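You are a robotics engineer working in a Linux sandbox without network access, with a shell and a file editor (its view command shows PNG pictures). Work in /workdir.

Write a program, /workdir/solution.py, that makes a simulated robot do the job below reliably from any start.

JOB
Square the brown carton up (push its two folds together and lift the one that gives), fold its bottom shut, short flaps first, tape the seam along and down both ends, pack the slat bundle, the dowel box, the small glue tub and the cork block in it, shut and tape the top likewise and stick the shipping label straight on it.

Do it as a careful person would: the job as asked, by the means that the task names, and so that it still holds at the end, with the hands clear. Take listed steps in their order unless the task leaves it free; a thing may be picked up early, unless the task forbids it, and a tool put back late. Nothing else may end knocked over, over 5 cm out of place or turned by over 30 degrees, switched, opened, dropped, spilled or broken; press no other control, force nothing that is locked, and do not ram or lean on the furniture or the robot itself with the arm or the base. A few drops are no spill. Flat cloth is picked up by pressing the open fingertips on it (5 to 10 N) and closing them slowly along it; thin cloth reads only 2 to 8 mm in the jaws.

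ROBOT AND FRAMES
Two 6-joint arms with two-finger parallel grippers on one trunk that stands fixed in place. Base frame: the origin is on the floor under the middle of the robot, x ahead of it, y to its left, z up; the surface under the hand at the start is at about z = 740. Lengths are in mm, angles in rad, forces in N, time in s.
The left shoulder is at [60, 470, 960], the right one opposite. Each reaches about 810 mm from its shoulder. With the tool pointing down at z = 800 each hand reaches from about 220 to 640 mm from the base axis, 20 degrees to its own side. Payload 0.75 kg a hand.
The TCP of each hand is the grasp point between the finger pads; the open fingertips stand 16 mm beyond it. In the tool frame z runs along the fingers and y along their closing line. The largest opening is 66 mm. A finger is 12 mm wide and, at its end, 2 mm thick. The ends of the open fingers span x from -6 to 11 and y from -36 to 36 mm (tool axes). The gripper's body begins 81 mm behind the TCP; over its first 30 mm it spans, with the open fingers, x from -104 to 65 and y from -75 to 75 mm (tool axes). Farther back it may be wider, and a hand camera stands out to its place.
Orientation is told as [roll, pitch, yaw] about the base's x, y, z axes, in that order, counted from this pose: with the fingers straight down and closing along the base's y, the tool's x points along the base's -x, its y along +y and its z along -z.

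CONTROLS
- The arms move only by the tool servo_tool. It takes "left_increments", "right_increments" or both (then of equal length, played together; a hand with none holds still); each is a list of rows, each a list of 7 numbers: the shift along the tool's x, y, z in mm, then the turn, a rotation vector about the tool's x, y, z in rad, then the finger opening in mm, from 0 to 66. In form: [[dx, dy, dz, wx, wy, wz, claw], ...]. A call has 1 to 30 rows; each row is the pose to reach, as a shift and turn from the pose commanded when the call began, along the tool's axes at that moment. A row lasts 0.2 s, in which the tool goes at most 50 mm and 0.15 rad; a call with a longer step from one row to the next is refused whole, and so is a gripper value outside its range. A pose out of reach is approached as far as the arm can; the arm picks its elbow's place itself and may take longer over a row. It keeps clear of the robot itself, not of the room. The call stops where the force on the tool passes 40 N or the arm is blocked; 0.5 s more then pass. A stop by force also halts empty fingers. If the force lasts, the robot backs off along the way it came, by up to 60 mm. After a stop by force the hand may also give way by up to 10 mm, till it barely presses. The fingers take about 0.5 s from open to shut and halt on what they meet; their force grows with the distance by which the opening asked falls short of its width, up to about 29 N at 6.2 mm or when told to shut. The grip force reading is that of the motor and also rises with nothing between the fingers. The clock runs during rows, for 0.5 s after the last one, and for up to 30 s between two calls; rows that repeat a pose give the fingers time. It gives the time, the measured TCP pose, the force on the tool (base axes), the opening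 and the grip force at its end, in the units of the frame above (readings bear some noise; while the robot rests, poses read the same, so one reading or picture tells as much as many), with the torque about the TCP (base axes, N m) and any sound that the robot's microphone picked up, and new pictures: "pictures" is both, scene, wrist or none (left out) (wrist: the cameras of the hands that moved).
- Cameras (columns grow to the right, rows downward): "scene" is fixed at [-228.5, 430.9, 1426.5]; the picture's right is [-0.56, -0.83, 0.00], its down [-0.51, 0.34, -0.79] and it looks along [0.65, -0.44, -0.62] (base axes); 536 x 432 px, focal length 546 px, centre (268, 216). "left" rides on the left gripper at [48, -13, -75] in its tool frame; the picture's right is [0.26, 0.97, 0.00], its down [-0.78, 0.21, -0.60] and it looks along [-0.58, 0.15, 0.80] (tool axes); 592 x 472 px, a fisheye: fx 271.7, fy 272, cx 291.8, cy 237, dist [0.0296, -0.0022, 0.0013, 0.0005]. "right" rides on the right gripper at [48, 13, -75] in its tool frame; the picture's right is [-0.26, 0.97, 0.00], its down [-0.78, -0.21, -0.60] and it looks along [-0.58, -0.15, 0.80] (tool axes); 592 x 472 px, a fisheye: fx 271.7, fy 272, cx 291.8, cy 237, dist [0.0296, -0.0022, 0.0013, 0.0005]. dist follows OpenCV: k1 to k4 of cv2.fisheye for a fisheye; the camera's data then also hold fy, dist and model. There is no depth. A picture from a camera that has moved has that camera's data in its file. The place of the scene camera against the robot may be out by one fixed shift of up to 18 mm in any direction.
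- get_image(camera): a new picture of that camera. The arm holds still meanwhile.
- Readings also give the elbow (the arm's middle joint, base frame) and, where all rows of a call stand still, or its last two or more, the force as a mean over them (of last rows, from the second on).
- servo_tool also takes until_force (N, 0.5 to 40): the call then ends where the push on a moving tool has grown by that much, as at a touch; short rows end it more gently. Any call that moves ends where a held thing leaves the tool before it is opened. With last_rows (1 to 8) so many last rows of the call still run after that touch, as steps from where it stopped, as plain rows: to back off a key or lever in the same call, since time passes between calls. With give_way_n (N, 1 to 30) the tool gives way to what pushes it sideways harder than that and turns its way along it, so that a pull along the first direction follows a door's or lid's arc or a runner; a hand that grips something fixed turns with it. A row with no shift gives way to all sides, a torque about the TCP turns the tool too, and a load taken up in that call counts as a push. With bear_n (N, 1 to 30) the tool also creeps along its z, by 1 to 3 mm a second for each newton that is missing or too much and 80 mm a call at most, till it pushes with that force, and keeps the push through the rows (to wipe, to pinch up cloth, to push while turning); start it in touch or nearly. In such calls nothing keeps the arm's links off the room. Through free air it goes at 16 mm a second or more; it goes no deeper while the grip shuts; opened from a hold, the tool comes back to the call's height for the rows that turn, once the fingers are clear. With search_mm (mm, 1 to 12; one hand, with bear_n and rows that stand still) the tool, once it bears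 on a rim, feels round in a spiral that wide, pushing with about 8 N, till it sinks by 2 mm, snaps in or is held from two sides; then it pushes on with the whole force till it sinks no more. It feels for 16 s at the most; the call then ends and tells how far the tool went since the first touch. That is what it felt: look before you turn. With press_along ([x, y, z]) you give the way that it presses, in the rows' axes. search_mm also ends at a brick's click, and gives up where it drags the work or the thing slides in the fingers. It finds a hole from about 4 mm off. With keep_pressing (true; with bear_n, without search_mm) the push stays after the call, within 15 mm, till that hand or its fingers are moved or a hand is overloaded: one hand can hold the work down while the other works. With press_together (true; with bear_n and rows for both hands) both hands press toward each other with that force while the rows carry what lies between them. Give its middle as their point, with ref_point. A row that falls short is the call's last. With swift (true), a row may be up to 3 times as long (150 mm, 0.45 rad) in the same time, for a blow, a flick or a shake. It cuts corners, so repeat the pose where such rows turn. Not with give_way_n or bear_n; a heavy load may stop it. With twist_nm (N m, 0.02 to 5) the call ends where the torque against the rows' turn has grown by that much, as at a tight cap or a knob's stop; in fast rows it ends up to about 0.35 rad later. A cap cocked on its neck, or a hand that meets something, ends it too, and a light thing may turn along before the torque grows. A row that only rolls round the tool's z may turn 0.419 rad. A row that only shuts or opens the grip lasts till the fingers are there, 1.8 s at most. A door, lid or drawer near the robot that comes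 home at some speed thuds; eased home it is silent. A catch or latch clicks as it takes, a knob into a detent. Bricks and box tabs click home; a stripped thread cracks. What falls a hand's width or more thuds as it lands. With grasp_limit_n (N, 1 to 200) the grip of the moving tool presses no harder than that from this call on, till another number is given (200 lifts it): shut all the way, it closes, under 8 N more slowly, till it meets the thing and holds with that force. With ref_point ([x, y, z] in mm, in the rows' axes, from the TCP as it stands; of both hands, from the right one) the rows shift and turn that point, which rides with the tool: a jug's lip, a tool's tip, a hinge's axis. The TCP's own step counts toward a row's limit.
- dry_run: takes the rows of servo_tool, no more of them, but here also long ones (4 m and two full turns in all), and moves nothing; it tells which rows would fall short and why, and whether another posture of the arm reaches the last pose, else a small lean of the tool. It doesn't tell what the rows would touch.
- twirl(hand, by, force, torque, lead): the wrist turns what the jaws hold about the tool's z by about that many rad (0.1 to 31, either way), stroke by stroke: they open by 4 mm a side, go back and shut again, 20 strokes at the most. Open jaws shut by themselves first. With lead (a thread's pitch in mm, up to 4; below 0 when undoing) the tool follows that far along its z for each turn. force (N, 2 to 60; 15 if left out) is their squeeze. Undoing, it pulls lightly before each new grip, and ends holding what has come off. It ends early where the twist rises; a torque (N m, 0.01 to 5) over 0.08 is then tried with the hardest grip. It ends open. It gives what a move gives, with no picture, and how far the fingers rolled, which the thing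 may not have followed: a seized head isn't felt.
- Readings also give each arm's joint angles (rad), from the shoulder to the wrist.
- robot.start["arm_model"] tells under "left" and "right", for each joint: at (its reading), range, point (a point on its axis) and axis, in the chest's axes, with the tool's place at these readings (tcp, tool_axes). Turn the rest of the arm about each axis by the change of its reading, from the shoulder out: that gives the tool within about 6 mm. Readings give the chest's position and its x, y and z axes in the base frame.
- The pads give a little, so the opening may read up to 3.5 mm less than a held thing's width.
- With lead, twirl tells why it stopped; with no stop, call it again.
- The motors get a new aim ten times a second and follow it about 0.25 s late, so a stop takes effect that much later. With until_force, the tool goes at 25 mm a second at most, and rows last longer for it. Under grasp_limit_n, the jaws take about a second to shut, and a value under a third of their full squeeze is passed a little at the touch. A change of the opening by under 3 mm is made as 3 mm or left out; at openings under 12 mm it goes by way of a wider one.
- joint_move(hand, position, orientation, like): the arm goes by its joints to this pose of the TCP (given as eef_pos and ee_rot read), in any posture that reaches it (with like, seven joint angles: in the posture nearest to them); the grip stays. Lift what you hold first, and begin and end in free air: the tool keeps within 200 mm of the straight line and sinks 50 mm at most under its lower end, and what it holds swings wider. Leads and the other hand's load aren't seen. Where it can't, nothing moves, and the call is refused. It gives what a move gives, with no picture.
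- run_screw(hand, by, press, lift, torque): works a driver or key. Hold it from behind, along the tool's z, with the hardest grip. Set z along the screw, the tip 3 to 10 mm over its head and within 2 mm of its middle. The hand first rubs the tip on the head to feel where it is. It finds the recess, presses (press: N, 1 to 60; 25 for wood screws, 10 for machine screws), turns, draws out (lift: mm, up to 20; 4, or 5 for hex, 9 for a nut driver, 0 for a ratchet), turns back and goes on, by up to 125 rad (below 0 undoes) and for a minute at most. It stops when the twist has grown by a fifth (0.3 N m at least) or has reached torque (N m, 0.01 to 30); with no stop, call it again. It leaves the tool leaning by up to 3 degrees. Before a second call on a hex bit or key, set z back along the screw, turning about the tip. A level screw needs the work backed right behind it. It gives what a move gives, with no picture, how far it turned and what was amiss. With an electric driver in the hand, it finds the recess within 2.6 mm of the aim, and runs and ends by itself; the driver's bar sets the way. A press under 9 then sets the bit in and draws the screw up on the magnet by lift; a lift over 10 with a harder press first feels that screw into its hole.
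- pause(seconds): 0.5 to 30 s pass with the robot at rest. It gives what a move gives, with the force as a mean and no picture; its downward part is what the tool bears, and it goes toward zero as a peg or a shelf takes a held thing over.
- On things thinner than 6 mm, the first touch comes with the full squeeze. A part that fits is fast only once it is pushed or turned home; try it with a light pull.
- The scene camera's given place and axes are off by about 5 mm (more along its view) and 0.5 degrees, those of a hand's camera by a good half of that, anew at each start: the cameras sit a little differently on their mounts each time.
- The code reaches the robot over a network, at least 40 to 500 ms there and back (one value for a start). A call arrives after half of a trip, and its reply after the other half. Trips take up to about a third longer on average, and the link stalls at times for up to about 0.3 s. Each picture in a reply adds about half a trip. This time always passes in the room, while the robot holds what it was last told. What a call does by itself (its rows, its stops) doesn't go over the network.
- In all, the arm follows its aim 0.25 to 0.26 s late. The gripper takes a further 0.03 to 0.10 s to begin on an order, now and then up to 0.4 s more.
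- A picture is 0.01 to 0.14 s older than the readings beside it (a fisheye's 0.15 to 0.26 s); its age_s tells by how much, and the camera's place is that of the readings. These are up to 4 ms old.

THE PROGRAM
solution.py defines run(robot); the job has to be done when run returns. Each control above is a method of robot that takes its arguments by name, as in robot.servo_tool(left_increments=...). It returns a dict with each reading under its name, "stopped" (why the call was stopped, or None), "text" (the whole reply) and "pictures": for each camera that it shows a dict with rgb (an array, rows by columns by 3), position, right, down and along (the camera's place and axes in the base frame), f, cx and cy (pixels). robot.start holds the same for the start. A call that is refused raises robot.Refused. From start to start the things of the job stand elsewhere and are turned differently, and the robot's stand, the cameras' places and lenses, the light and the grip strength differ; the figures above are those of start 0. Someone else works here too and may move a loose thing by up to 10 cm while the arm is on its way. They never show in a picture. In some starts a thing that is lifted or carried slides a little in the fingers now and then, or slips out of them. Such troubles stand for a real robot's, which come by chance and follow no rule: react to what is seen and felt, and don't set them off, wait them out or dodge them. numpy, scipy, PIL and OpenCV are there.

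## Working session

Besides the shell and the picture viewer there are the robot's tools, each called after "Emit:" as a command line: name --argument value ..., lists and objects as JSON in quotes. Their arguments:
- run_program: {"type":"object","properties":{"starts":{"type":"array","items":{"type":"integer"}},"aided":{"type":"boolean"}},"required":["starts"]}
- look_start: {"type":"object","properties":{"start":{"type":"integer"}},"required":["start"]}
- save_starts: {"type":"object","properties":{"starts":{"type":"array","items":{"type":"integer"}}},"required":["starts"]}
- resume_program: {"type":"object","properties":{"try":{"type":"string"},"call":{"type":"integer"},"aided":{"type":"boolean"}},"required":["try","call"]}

Start 0 reads:
time: 0.0
left_eef_pos: [408.6, 258.5, 1007.9]
left_ee_rot: [0.012, 0.02, -0.002]
left_contact_force: [-0.5, 0.2, 0.2]
left_ft_torque: [0.01, 0.01, 0.01]
left_width: 66.0
left_gripper_force: 0.1
left_joint angles: [0.546, 0.188, 0.0, 1.503, 0.0, 1.473, 0.543]
left_elbow: [157.9, 411.1, 1244.1]
right_eef_pos: [335.2, -108.7, 1030.4]
right_ee_rot: [-0.019, 0.014, 0.003]
right_contact_force: [-0.3, -1.1, 0.0]
right_ft_torque: [0.04, 0.01, 0.01]
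right_width: 66.0
right_gripper_force: 0.1
right_joint angles: [0.92, 0.351, 0.0, 1.192, 0.0, 1.623, 0.915]
right_elbow: [155.9, -344.0, 1220.9]
chest position: [0.1, -0.1, 960.0]
chest axes: [[1.0, 0.0004, 0.0], [-0.0004, 1.0, 0.0], [0.0, 0.0, 1.0]]
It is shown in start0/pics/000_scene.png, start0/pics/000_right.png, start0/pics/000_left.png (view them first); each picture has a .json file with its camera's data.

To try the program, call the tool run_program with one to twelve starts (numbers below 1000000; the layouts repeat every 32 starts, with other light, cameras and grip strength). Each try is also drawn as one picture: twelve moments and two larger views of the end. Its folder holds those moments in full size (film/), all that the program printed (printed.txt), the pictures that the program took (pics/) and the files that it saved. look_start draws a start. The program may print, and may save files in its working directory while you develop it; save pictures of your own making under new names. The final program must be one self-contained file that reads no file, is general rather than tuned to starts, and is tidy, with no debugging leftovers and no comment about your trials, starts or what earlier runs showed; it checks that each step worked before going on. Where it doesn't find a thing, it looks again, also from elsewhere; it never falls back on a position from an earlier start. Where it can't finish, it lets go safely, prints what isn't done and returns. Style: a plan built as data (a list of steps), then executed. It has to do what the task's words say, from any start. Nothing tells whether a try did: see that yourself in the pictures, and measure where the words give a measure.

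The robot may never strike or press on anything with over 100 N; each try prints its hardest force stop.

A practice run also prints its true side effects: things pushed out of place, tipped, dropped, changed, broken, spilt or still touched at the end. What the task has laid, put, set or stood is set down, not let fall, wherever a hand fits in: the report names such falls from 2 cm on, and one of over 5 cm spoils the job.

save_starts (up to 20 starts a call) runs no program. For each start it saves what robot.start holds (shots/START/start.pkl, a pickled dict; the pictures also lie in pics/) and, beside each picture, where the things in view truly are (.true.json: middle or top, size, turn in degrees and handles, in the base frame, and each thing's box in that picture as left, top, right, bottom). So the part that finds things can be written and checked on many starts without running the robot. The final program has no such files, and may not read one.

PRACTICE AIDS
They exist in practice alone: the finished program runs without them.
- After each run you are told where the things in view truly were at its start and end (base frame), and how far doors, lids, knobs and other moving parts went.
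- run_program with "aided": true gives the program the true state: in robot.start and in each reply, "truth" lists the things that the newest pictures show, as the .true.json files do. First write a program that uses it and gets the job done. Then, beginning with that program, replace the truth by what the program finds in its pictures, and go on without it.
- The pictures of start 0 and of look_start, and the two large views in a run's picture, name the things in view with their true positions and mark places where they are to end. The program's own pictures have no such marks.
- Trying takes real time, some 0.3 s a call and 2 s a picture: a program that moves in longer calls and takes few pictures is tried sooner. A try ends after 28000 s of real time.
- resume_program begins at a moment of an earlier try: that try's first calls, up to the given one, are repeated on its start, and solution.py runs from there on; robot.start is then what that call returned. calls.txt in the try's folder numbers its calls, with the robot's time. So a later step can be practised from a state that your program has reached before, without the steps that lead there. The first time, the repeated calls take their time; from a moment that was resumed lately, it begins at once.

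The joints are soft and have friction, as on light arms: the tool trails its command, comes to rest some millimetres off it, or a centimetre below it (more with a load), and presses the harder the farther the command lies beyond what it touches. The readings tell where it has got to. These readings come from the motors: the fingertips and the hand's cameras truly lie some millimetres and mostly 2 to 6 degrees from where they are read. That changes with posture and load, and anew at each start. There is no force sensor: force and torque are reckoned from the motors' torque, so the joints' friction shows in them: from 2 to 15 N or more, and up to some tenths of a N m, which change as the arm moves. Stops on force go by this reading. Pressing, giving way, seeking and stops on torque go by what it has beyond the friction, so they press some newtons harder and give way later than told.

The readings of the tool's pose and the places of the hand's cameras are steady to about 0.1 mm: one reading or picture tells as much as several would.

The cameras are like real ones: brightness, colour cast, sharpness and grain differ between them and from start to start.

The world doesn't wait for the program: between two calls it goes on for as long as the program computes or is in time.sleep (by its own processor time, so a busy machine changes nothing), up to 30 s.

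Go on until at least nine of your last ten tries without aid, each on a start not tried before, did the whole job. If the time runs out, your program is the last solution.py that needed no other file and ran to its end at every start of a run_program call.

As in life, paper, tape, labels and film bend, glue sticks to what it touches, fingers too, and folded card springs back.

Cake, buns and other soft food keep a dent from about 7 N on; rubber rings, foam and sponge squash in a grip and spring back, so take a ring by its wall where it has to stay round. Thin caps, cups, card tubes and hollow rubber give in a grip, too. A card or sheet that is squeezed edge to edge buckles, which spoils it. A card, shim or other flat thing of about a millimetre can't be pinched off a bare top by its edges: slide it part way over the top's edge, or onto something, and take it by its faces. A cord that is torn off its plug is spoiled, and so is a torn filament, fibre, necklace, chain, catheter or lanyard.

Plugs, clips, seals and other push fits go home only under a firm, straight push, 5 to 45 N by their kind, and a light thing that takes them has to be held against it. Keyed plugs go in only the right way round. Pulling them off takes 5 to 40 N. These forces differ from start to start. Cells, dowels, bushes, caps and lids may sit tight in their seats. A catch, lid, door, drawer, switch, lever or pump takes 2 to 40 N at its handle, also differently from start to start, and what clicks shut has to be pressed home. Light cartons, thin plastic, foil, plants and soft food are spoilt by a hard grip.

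```bash
cd /workdir; ls -laR . | head -50; nproc; free -g; python3 -c "import numpy, scipy, cv2, PIL; print(numpy.__version__, scipy.__version__, cv2.__version__)"; for f in start0/pics/*.json; do echo $f; cat $f; echo; done
```

```text
.:
total 16
drwxr-xr-x  4 agent agent 4096 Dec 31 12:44 .
drwxr-xr-x 22 root  root  4096 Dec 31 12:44 ..
drwxr-xr-x  2 agent agent 4096 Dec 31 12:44 pics
drwxr-xr-x  3 agent agent 4096 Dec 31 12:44 start0

./pics:
total 8
drwxr-xr-x 2 agent agent 4096 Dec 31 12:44 .
drwxr-xr-x 4 agent agent 4096 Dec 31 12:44 ..

./start0:
total 12
drwxr-xr-x 3 agent agent 4096 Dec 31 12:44 .
drwxr-xr-x 4 agent agent 4096 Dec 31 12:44 ..
drwxr-xr-x 2 agent agent 4096 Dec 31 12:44 pics

./start0/pics:
total 1116
drwxr-xr-x 2 agent agent   4096 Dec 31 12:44 .
drwxr-xr-x 3 agent agent   4096 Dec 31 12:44 ..
-rw-r--r-- 1 agent agent    272 Jan  1  1970 000_left.json
-rw-r--r-- 1 agent agent 395320 Jan  1  1970 000_left.png
-rw-r--r-- 1 agent agent    272 Jan  1  1970 000_right.json
-rw-r--r-- 1 agent agent 346174 Jan  1  1970 000_right.png
-rw-r--r-- 1 agent agent    196 Jan  1  1970 000_scene.json
-rw-r--r-- 1 agent agent 373362 Jan  1  1970 000_scene.png
2
               total        used        free      shared  buff/cache   available
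Mem:               3           0           3           0           0           3
Swap:              0           0           0
2.3.5 1.16.1 4.12.0
start0/pics/000_left.json
{"position": [361.4, 244.8, 1082.6], "right": [-0.2546, 0.9669, 0.0177], "down": [0.7871, 0.1966, 0.5845], "along": [0.5618, 0.1627, -0.8111], "f": 271.7, "cx": 291.8, "cy": 237.0, "fy": 272.0, "dist": [0.0296, -0.0022, 0.0013, 0.0005], "model": "fisheye", "age_s": 0.206}
start0/pics/000_right.json
{"position": [288.2, -95.1, 1105.4], "right": [0.2516, 0.9676, -0.021], "down": [0.7852, -0.1914, 0.5888], "along": [0.5657, -0.1646, -0.808], "f": 271.7, "cx": 291.8, "cy": 237.0, "fy": 272.0, "dist": [0.0296, -0.0022, 0.0013, 0.0005], "model": "fisheye", "age_s": 0.179}
start0/pics/000_scene.json
{"position": [-228.5, 430.9, 1426.5], "right": [-0.5555, -0.8315, 0.0], "down": [-0.513, 0.3427, -0.787], "along": [0.6544, -0.4372, -0.6169], "f": 546.4, "cx": 268.0, "cy": 216.0, "age_s": 0.048}
```

View /workdir/start0/pics/000_scene.png

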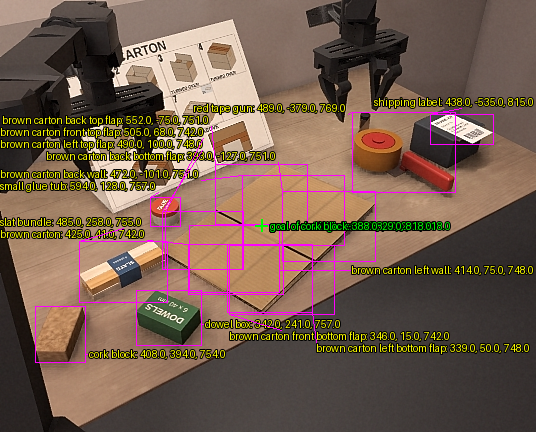

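View /workdir/start0/pics/000_right.png

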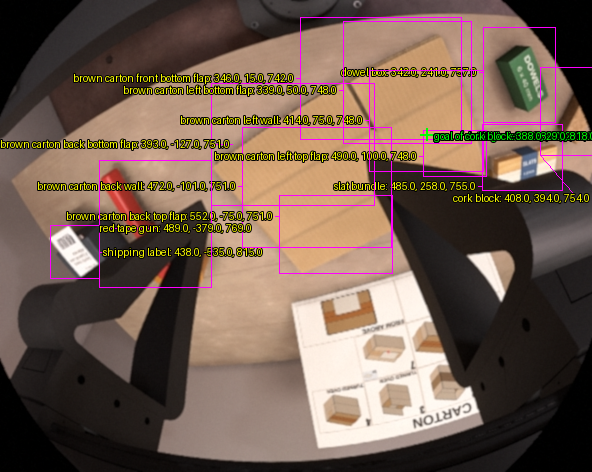

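View /workdir/start0/pics/000_left.png

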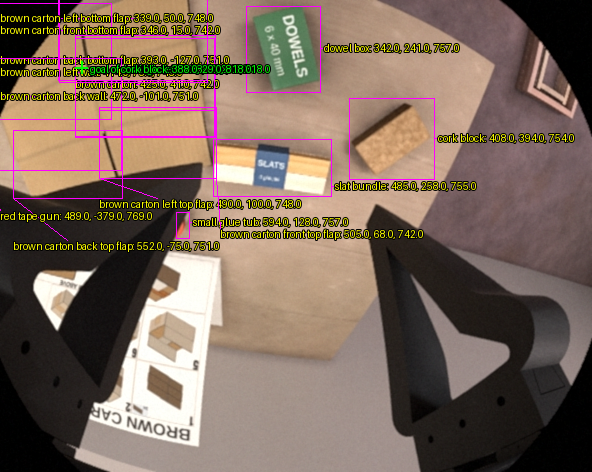

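Emit:
save_starts --starts '[0,1,2,3,4,5,6,7,8,9,10,11,12,13,14,15]'

```text
shots/0: start.pkl, pics/000_scene.true.json, pics/000_right.true.json, pics/000_left.true.json
shots/1: start.pkl, pics/000_scene.true.json, pics/000_right.true.json, pics/000_left.true.json
shots/2: start.pkl, pics/000_scene.true.json, pics/000_right.true.json, pics/000_left.true.json
shots/3: start.pkl, pics/000_scene.true.json, pics/000_right.true.json, pics/000_left.true.json
shots/4: start.pkl, pics/000_scene.true.json, pics/000_right.true.json, pics/000_left.true.json
shots/5: start.pkl, pics/000_scene.true.json, pics/000_right.true.json, pics/000_left.true.json
shots/6: start.pkl, pics/000_scene.true.json, pics/000_right.true.json, pics/000_left.true.json
shots/7: start.pkl, pics/000_scene.true.json, pics/000_right.true.json, pics/000_left.true.json
shots/8: start.pkl, pics/000_scene.true.json, pics/000_right.true.json, pics/000_left.true.json
shots/9: start.pkl, pics/000_scene.true.json, pics/000_right.true.json, pics/000_left.true.json
shots/10: start.pkl, pics/000_scene.true.json, pics/000_right.true.json, pics/000_left.true.json
shots/11: start.pkl, pics/000_scene.true.json, pics/000_right.true.json, pics/000_left.true.json
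shots/12: start.pkl, pics/000_scene.true.json, pics/000_right.true.json, pics/000_left.true.json
shots/13: start.pkl, pics/000_scene.true.json, pics/000_right.true.json, pics/000_left.true.json
shots/14: start.pkl, pics/000_scene.true.json, pics/000_right.true.json, pics/000_left.true.json
shots/15: start.pkl, pics/000_scene.true.json, pics/000_right.true.json, pics/000_left.true.json
```

```bash
cd /workdir; ls shots/0 shots/0/pics; cat shots/0/pics/000_scene.true.json; echo; python3 -c "
import pickle
d=pickle.load(open('shots/0/start.pkl','rb'))
for k,v in d.items():
    if k=='pictures':
        for c,p in v.items(): print(c,{a:(b if a!='rgb' else b.shape) for a,b in p.items()})
    else: print(k,repr(v))
"
```

```text
shots/0:
pics
start.pkl

shots/0/pics:
000_left.json
000_left.png
000_left.true.json
000_right.json
000_right.png
000_right.true.json
000_scene.json
000_scene.png
000_scene.true.json
{"time_s": 0.0, "things": [{"name": "brown carton", "centre": [425.0, 41.0, 742.0], "size": [220.0, 91.0, 4.0], "yaw": -72.0, "tilt": 0, "foot_top_z": [740.0, 743.0], "box": [188, 244, 283, 294]}, {"name": "slat bundle", "centre": [485.0, 258.0, 755.0], "size": [140.0, 46.0, 30.0], "yaw": 96.0, "tilt": 0, "foot_top_z": [740.0, 770.0], "box": [79, 241, 167, 302]}, {"name": "brown carton inside", "top": [388.0, 29.0, 818.0], "size": [208.0, 138.0], "yaw": -72.0}, {"name": "dowel box", "centre": [342.0, 241.0, 757.0], "size": [85.0, 52.0, 34.0], "yaw": 29.0, "tilt": 0, "foot_top_z": [740.0, 774.0], "box": [136, 290, 201, 345]}, {"name": "small glue tub", "centre": [594.0, 128.0, 757.0], "size": [55.0, 55.0, 34.0], "yaw": -51.0, "tilt": 0, "foot_top_z": [740.0, 774.0], "box": [150, 197, 180, 226]}, {"name": "cork block", "centre": [408.0, 394.0, 754.0], "size": [90.0, 50.0,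 28.0], "yaw": -35.0, "tilt": 0, "foot_top_z": [740.0, 768.0], "box": [35, 306, 85, 362]}, {"name": "shipping label", "centre": [438.0, -535.0, 815.0], "size": [76.0, 114.0, 0.0], "yaw": -85.0, "tilt": 0, "foot_top_z": [814.0, 816.0], "box": [430, 114, 493, 144]}, {"name": "brown carton back bottom flap", "centre": [393.0, -127.0, 751.0], "handles": [[375.0, -170.0, 751.0]], "moves": "turns", "axis": [0.31, -0.95, 0.0], "pivot": [429.0, -115.0, 751.0], "now": 0.0, "shut_open": [90.0, 0.0], "box": [282, 191, 375, 261]}, {"name": "brown carton back wall", "centre": [472.0, -101.0, 751.0], "moves": "turns", "axis": [-0.95, -0.31, 0.0], "pivot": [507.0, -206.0, 749.0], "now": 178.0, "shut_open": [90.0, 0.0], "box": [242, 175, 344, 245]}, {"name": "brown carton front bottom flap", "centre": [346.0, 15.0, 742.0], "handles": [[306.0, 40.0, 742.0]], "moves": "turns", "axis": [-0.31, 0.95, 0.0], "pivot": [382.0, 27.0, 742.0], "now": 0.0, "shut_open": [90.0, 0.0], "box": [229, 245, 334, 314]}, {"name": "brown carton left top flap", "centre": [490.0, 100.0, 748.0], "handles": [[519.0, 109.0, 748.0]], "moves": "turns", "axis": [-0.31, 0.95, -0.03], "pivot": [454.0, 88.0, 748.0], "now": 0.0, "shut_open": [90.0, 0.0], "box": [162, 211, 243, 269]}, {"name": "brown carton left wall", "centre": [414.0, 75.0, 748.0], "moves": "turns", "axis": [-0.95, -0.31, 0.0], "pivot": [438.0, 3.0, 749.0], "now": 2.0, "shut_open": [90.0, 0.0], "box": [189, 225, 279, 292]}, {"name": "brown carton left bottom flap", "centre": [339.0, 50.0, 748.0], "handles": [[318.0, 18.0, 749.0]], "moves": "turns", "axis": [0.31, -0.95, 0.03], "pivot": [375.0, 62.0, 748.0], "now": 0.0, "shut_open": [90.0, 0.0], "box": [227, 244, 312, 312]}, {"name": "brown carton front top flap", "centre": [505.0, 68.0, 742.0], "handles":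 [[533.0, 77.0, 742.0]], "moves": "turns", "axis": [0.31, -0.95, 0.0], "pivot": [469.0, 56.0, 742.0], "now": 0.0, "shut_open": [90.0, 0.0], "box": [165, 211, 242, 269]}, {"name": "brown carton back top flap", "centre": [552.0, -75.0, 751.0], "handles": [[580.0, -66.0, 751.0]], "moves": "turns", "axis": [-0.31, 0.95, 0.0], "pivot": [516.0, -87.0, 751.0], "now": 0.0, "shut_open": [90.0, 0.0], "box": [215, 164, 307, 224]}, {"name": "red tape gun", "centre": [489.0, -379.0, 769.0], "size": [307.0, 125.0, 58.0], "yaw": 2.0, "tilt": 0, "foot_top_z": [740.0, 798.0], "handles": [[396.0, -400.0, 769.0]], "box": [352, 112, 455, 192]}]}
stopped None
text 'time: 0.0\nleft_eef_pos: [408.6, 258.5, 1007.9]\nleft_ee_rot: [0.012, 0.02, -0.002]\nleft_contact_force: [-0.5, 0.2, 0.2]\nleft_ft_torque: [0.01, 0.01, 0.01]\nleft_width: 66.0\nleft_gripper_force: 0.1\nleft_joint angles: [0.546, 0.188, 0.0, 1.503, 0.0, 1.473, 0.543]\nleft_elbow: [157.9, 411.1, 1244.1]\nright_eef_pos: [335.2, -108.7, 1030.4]\nright_ee_rot: [-0.019, 0.014, 0.003]\nright_contact_force: [-0.3, -1.1, 0.0]\nright_ft_torque: [0.04, 0.01, 0.01]\nright_width: 66.0\nright_gripper_force: 0.1\nright_joint angles: [0.92, 0.351, 0.0, 1.192, 0.0, 1.623, 0.915]\nright_elbow: [155.9, -344.0, 1220.9]\nchest position: [0.1, -0.1, 960.0]\nchest axes: [[1.0, 0.0004, 0.0], [-0.0004, 1.0, 0.0], [0.0, 0.0, 1.0]]'
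time 0.0
left_eef_pos [408.6, 258.5, 1007.9]
left_ee_rot [0.012, 0.02, -0.002]
left_contact_force [-0.5, 0.2, 0.2]
left_ft_torque [0.01, 0.01, 0.01]
left_width 66.0
left_gripper_force 0.1
left_joint angles [0.546, 0.188, 0.0, 1.503, 0.0, 1.473, 0.543]
left_elbow [157.9, 411.1, 1244.1]
right_eef_pos [335.2, -108.7, 1030.4]
right_ee_rot [-0.019, 0.014, 0.003]
right_contact_force [-0.3, -1.1, 0.0]
right_ft_torque [0.04, 0.01, 0.01]
right_width 66.0
right_gripper_force 0.1
right_joint angles [0.92, 0.351, 0.0, 1.192, 0.0, 1.623, 0.915]
right_elbow [155.9, -344.0, 1220.9]
chest position [0.1, -0.1, 960.0]
chest axes [[1.0, 0.0004, 0.0], [-0.0004, 1.0, 0.0], [0.0, 0.0, 1.0]]
scene {'position': array([-228.5,  430.9, 1426.5]), 'right': array([-0.5555, -0.8315,  0.    ]), 'down': array([-0.513 ,  0.3427, -0.787 ]), 'along': array([ 0.6544, -0.4372, -0.6169]), 'f': 546.4, 'cx': 268.0, 'cy': 216.0, 'age_s': 0.048, 'rgb': (432, 536, 3)}
right {'position': array([ 288.2,  -95.1, 1105.4]), 'right': array([ 0.2516,  0.9676, -0.021 ]), 'down': array([ 0.7852, -0.1914,  0.5888]), 'along': array([ 0.5657, -0.1646, -0.808 ]), 'f': 271.7, 'cx': 291.8, 'cy': 237.0, 'fy': 272.0, 'dist': array([ 0.0296, -0.0022,  0.0013,  0.0005]), 'model': 'fisheye', 'age_s': 0.179, 'rgb': (472, 592, 3)}
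left {'position': array([ 361.4,  244.8, 1082.6]), 'right': array([-0.2546,  0.9669,  0.0177]), 'down': array([0.7871, 0.1966, 0.5845]), 'along': array([ 0.5618,  0.1627, -0.8111]), 'f': 271.7, 'cx': 291.8, 'cy': 237.0, 'fy': 272.0, 'dist': array([ 0.0296, -0.0022,  0.0013,  0.0005]), 'model': 'fisheye', 'age_s': 0.206, 'rgb': (472, 592, 3)}
arm_model {'left': {'at': [0.54611, 0.18815, 0.0, 1.50273, -0.0007, 1.47358, 0.5435], 'range': [[-3.05433, 3.05433], [-1.81514, 1.22173], [0.0, 0.0], [0.03491, 3.10669], [-3.05433, 3.05433], [-1.8326, 2.19911], [-3.05433, 3.05433]], 'point': [[60.0, 470.0, -48.0], [60.0, 470.0, 0.0], [60.0, 470.0, 0.0], [158.0, 410.5, 283.6], [327.6, 307.4, 259.6], [412.5, 255.8, 247.6], [410.5, 257.1, 142.9]], 'axis': [[0.0, 0.0, -1.0], [0.5193, 0.8546, 0.0], [0.0, 0.0, 0.0], [0.5193, 0.8546, 0.0], [-0.8484, 0.5156, 0.1199], [0.5194, 0.8545, 0.0006], [0.0193, -0.0125, 0.9997]], 'slides': [False, False, False, False, False, False, False], 'tcp': [408.7, 258.3, 47.9], 'tool_axes': [[-0.9998, 0.0016, 0.0185], [0.0019, 0.9999, 0.0124], [-0.0185, 0.0125, -0.9998]]}, 'right': {'at': [0.91961, 0.35011, 0.0, 1.19171, 0.00035, 1.62333, 0.9149], 'range': [[-3.05433, 3.05433], [-1.81514, 1.22173], [0.0, 0.0], [0.03491, 3.10669], [-3.05433, 3.05433], [-1.8326, 2.19911], [-3.05433, 3.05433]], 'point': [[60.0, -470.0, -48.1], [60.0, -470.0, 0.0], [60.0, -470.0, 0.0], [156.3, -343.7, 261.4], [277.5, -184.7, 267.2], [338.1, -105.2, 270.1], [336.5, -107.1, 165.3]], 'axis': [[0.0, 0.0, 1.0], [-0.7953, 0.6062, 0.0], [0.0, 0.0, 0.0], [-0.7953, 0.6062, 0.0], [0.6059, 0.795, 0.029], [-0.7954, 0.6062, 0.0004], [-0.0146, -0.0185, -0.9997]], 'slides': [False, False, False, False, False, False, False], 'tcp': [335.2, -108.9, 70.4], 'tool_axes': [[-0.9999, -0.0038, 0.0139], [-0.0041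, 0.9998, -0.0185], [-0.0138, -0.0185, -0.9997]]}}
```

Emit:
save_starts --starts '[16,17,18,19,20,21,22,23,24,25,26,27,28,29,30,31]'

```text
shots/16: start.pkl, pics/000_scene.true.json, pics/000_right.true.json, pics/000_left.true.json
shots/17: start.pkl, pics/000_scene.true.json, pics/000_right.true.json, pics/000_left.true.json
shots/18: start.pkl, pics/000_scene.true.json, pics/000_right.true.json, pics/000_left.true.json
shots/19: start.pkl, pics/000_scene.true.json, pics/000_right.true.json, pics/000_left.true.json
shots/20: start.pkl, pics/000_scene.true.json, pics/000_right.true.json, pics/000_left.true.json
shots/21: start.pkl, pics/000_scene.true.json, pics/000_right.true.json, pics/000_left.true.json
shots/22: start.pkl, pics/000_scene.true.json, pics/000_right.true.json, pics/000_left.true.json
shots/23: start.pkl, pics/000_scene.true.json, pics/000_right.true.json, pics/000_left.true.json
shots/24: start.pkl, pics/000_scene.true.json, pics/000_right.true.json, pics/000_left.true.json
shots/25: start.pkl, pics/000_scene.true.json, pics/000_right.true.json, pics/000_left.true.json
shots/26: start.pkl, pics/000_scene.true.json, pics/000_right.true.json, pics/000_left.true.json
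shots/27: start.pkl, pics/000_scene.true.json, pics/000_right.true.json, pics/000_left.true.json
shots/28: start.pkl, pics/000_scene.true.json, pics/000_right.true.json, pics/000_left.true.json
shots/29: start.pkl, pics/000_scene.true.json, pics/000_right.true.json, pics/000_left.true.json
shots/30: start.pkl, pics/000_scene.true.json, pics/000_right.true.json, pics/000_left.true.json
shots/31: start.pkl, pics/000_scene.true.json, pics/000_right.true.json, pics/000_left.true.json
```

```bash
cd /workdir; mkdir -p v; python3 -c "
import pickle, json, numpy as np, cv2
for g in range(2):
  ims=[]
  for s in range(g*16,g*16+16):
    d=pickle.load(open(f'shots/{s}/start.pkl','rb'))
    im=d['pictures']['scene']['rgb'].copy()
    cv2.putText(im,str(s),(5,425),0,1,(255,255,0),2)
    ims.append(im)
  M=np.vstack([np.hstack(ims[i*4:i*4+4]) for i in range(4)])
  cv2.imwrite(f'v/all{g}.png',M[...,::-1])
for s in range(32):
    th={}
    for c in ['scene','left','right']:
        for t in json.load(open(f'shots/{s}/pics/000_{c}.true.json'))['things']: th[t['name']]=t
    print(s,end=' ')
    for n in ['brown carton','red tape gun','shipping label','slat bundle','dowel box','small glue tub','cork block']:
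        t=th.get(n)
        if t: print(n.split()[-1][:4],[int(x) for x in t['centre']],int(t['yaw']),end=' ')
    print()
    if s<4: print(sorted(th))
"
```

```text
0 cart [425, 41, 742] -72 gun [489, -379, 769] 2 labe [438, -535, 815] -85 bund [485, 258, 755] 96 box [342, 241, 757] 29 tub [594, 128, 757] -51 bloc [408, 394, 754] -35 
['brown carton', 'brown carton back bottom flap', 'brown carton back top flap', 'brown carton back wall', 'brown carton front bottom flap', 'brown carton front top flap', 'brown carton inside', 'brown carton left bottom flap', 'brown carton left top flap', 'brown carton left wall', 'cork block', 'dowel box', 'red tape gun', 'shipping label', 'slat bundle', 'small glue tub']
1 cart [426, 124, 742] -58 gun [483, -215, 769] 15 labe [642, -399, 815] -91 bund [515, 337, 755] -40 box [382, 453, 757] 111 tub [750, 412, 757] 111 bloc [675, 229, 754] 29 
['brown carton', 'brown carton back bottom flap', 'brown carton back top flap', 'brown carton back wall', 'brown carton front bottom flap', 'brown carton front top flap', 'brown carton inside', 'brown carton left bottom flap', 'brown carton left top flap', 'brown carton left wall', 'cork block', 'dowel box', 'red tape gun', 'shipping label', 'slat bundle', 'small glue tub']
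2 cart [406, 92, 742] -104 gun [518, -211, 769] 19 labe [396, -437, 815] -116 bund [395, 321, 755] -42 box [339, 501, 757] 130 tub [599, 429, 757] 166 bloc [546, 237, 754] 172 
['brown carton', 'brown carton back bottom flap', 'brown carton back top flap', 'brown carton back wall', 'brown carton front bottom flap', 'brown carton front top flap', 'brown carton inside', 'brown carton left bottom flap', 'brown carton left top flap', 'brown carton left wall', 'cork block', 'dowel box', 'red tape gun', 'shipping label', 'slat bundle', 'small glue tub']
3 cart [429, 84, 742] -116 gun [460, -231, 769] -1 labe [393, -426, 815] -65 bund [366, 324, 755] -133 box [344, 459, 757] -177 tub [578, 335, 757] 95 bloc [446, 533, 754] 179 
['brown carton', 'brown carton back bottom flap', 'brown carton back top flap', 'brown carton back wall', 'brown carton front bottom flap', 'brown carton front top flap', 'brown carton inside', 'brown carton left bottom flap', 'brown carton left top flap', 'brown carton left wall', 'cork block', 'dowel box', 'red tape gun', 'shipping label', 'slat bundle', 'small glue tub']
4 cart [415, 90, 742] -94 labe [478, -455, 815] -86 bund [487, 263, 755] -8 box [466, 383, 757] -78 tub [589, 445, 757] 171 bloc [710, 353, 754] -101 
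5 cart [445, 234, 742] -76 gun [609, -200, 769] 4 labe [610, -351, 815] -93 bund [466, 394, 755] 177 box [420, 503, 757] -86 tub [696, 239, 757] 92 bloc [682, 426, 754] 79 
6 cart [432, 159, 742] -96 labe [482, -364, 815] -117 bund [372, 364, 755] -10 box [328, 547, 757] -101 tub [505, 551, 757] 64 bloc [518, 361, 754] 89 
7 labe [543, -395, 815] -90 bund [392, 342, 755] 162 box [538, 524, 757] -123 tub [534, 377, 757] -156 bloc [679, 153, 754] -161 
8 gun [512, -306, 769] 1 labe [552, -498, 815] -68 bund [480, 361, 755] 142 box [372, 490, 757] 159 tub [350, 337, 757] 3 bloc [605, 232, 754] -62 
9 gun [509, -398, 769] -3 labe [534, -564, 815] -117 bund [433, 175, 755] -1 box [434, 341, 757] 102 tub [639, 296, 757] 82 bloc [571, 196, 754] 129 
10 cart [330, 74, 742] -95 gun [448, -270, 769] 16 labe [503, -483, 815] -92 bund [370, 307, 755] 158 box [331, 418, 757] -168 tub [510, 393, 757] -55 bloc [574, 178, 754] 155 
11 cart [483, 25, 742] -90 labe [543, -495, 815] -90 bund [356, 212, 755] 102 box [557, 235, 757] -69 tub [613, 369, 757] -81 bloc [678, 191, 754] 74 
12 labe [543, -495, 815] -90 bund [690, 188, 755] 97 box [393, 274, 757] -18 tub [594, 371, 757] -146 bloc [486, 302, 754] -81 
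13 cart [416, 151, 742] -98 gun [469, -195, 769] 6 labe [449, -406, 815] -127 bund [381, 344, 755] -22 box [387, 486, 757] -150 tub [497, 477, 757] -12 bloc [548, 347, 754] 53 
14 cart [451, 176, 742] -93 labe [543, -395, 815] -90 bund [652, 448, 755] -98 box [559, 525, 757] -79 tub [511, 415, 757] -160 bloc [653, 209, 754] -118 
15 cart [433, 75, 742] -90 gun [462, -291, 769] 10 labe [493, -445, 815] -90 bund [451, 364, 755] -178 box [431, 476, 757] 71 tub [609, 54, 757] 3 bloc [610, 206, 754] 98 
16 cart [353, 137, 742] -97 gun [447, -185, 769] 6 labe [404, -354, 815] -95 bund [572, 187, 755] 80 box [343, 318, 757] 163 tub [555, 487, 757] -68 bloc [389, 450, 754] 29 
17 cart [403, 99, 742] -69 gun [531, -237, 769] -1 labe [394, -417, 815] -116 bund [372, 325, 755] 153 box [437, 462, 757] -92 tub [581, 483, 757] 152 bloc [622, 191, 754] 114 
18 gun [542, -156, 769] 0 labe [489, -360, 815] -89 bund [427, 387, 755] 166 box [373, 518, 757] -90 tub [509, 478, 757] -71 bloc [554, 576, 754] -11 
19 cart [320, -34, 742] -97 gun [496, -402, 769] -1 labe [509, -571, 815] -83 bund [457, 171, 755] -9 box [517, 351, 757] -57 bloc [354, 304, 754] -82 
20 cart [359, 31, 742] -105 gun [440, -283, 769] -3 labe [329, -475, 815] -97 bund [279, 285, 755] -89 box [607, 399, 757] 48 tub [503, 197, 757] 47 bloc [593, 205, 754] -82 
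21 cart [463, 4, 742] -82 gun [571, -373, 769] 11 labe [631, -584, 815] -91 bund [421, 221, 755] 102 box [624, 302, 757] 89 tub [493, 389, 757] 67 bloc [533, 256, 754] -87 
22 cart [442, 113, 742] -95 gun [462, -241, 769] 10 labe [493, -395, 815] -90 bund [359, 326, 755] -105 box [352, 495, 757] 85 tub [461, 299, 757] -2 bloc [541, 463, 754] -160 
23 cart [344, 122, 742] -83 labe [477, -427, 815] -95 bund [433, 440, 755] 45 box [551, 217, 757] -49 tub [361, 293, 757] -106 bloc [596, 404, 754] 139 
24 cart [433, 25, 742] -90 gun [462, -341, 769] 10 labe [493, -495, 815] -90 bund [621, 138, 755] 64 box [471, 353, 757] 27 tub [347, 415, 757] 179 bloc [629, 287, 754] -11 
25 cart [406, 24, 742] -83 gun [513, -339, 769] -1 labe [409, -521, 815] -107 bund [613, 396, 755] -6 box [630, 198, 757] -87 tub [496, 197, 757] 3 bloc [318, 439, 754] 23 
26 cart [369, 65, 742] -71 labe [542, -469, 815] -90 bund [505, 263, 755] 155 box [337, 395, 757] -89 tub [505, 418, 757] -152 bloc [550, 101, 754] 87 
27 cart [410, 186, 742] -84 gun [499, -170, 769] 4 labe [545, -418, 815] -120 bund [669, 221, 755] -89 box [424, 431, 757] -9 tub [698, 361, 757] -44 bloc [596, 365, 754] -59 
28 cart [443, 93, 742] -112 labe [532, -424, 815] -98 bund [471, 339, 755] -102 box [669, 334, 757] 46 tub [588, 217, 757] -137 bloc [319, 467, 754] 74 
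29 cart [434, 49, 742] -85 labe [520, -482, 815] -56 bund [601, 235, 755] -178 box [449, 251, 757] -52 tub [623, 342, 757] -123 bloc [516, 387, 754] -1 
30 cart [436, 163, 742] -66 gun [566, -226, 769] 11 labe [481, -422, 815] -86 bund [508, 407, 755] -158 box [536, 547, 757] 15 tub [696, 169, 757] -161 bloc [649, 368, 754] -150 
31 cart [410, 58, 742] -70 gun [492, -278, 769] 6 labe [649, -482, 815] -67 bund [527, 299, 755] 130 box [385, 332, 757] 178 tub [536, 433, 757] -152 bloc [678, 329, 754] 135 
```

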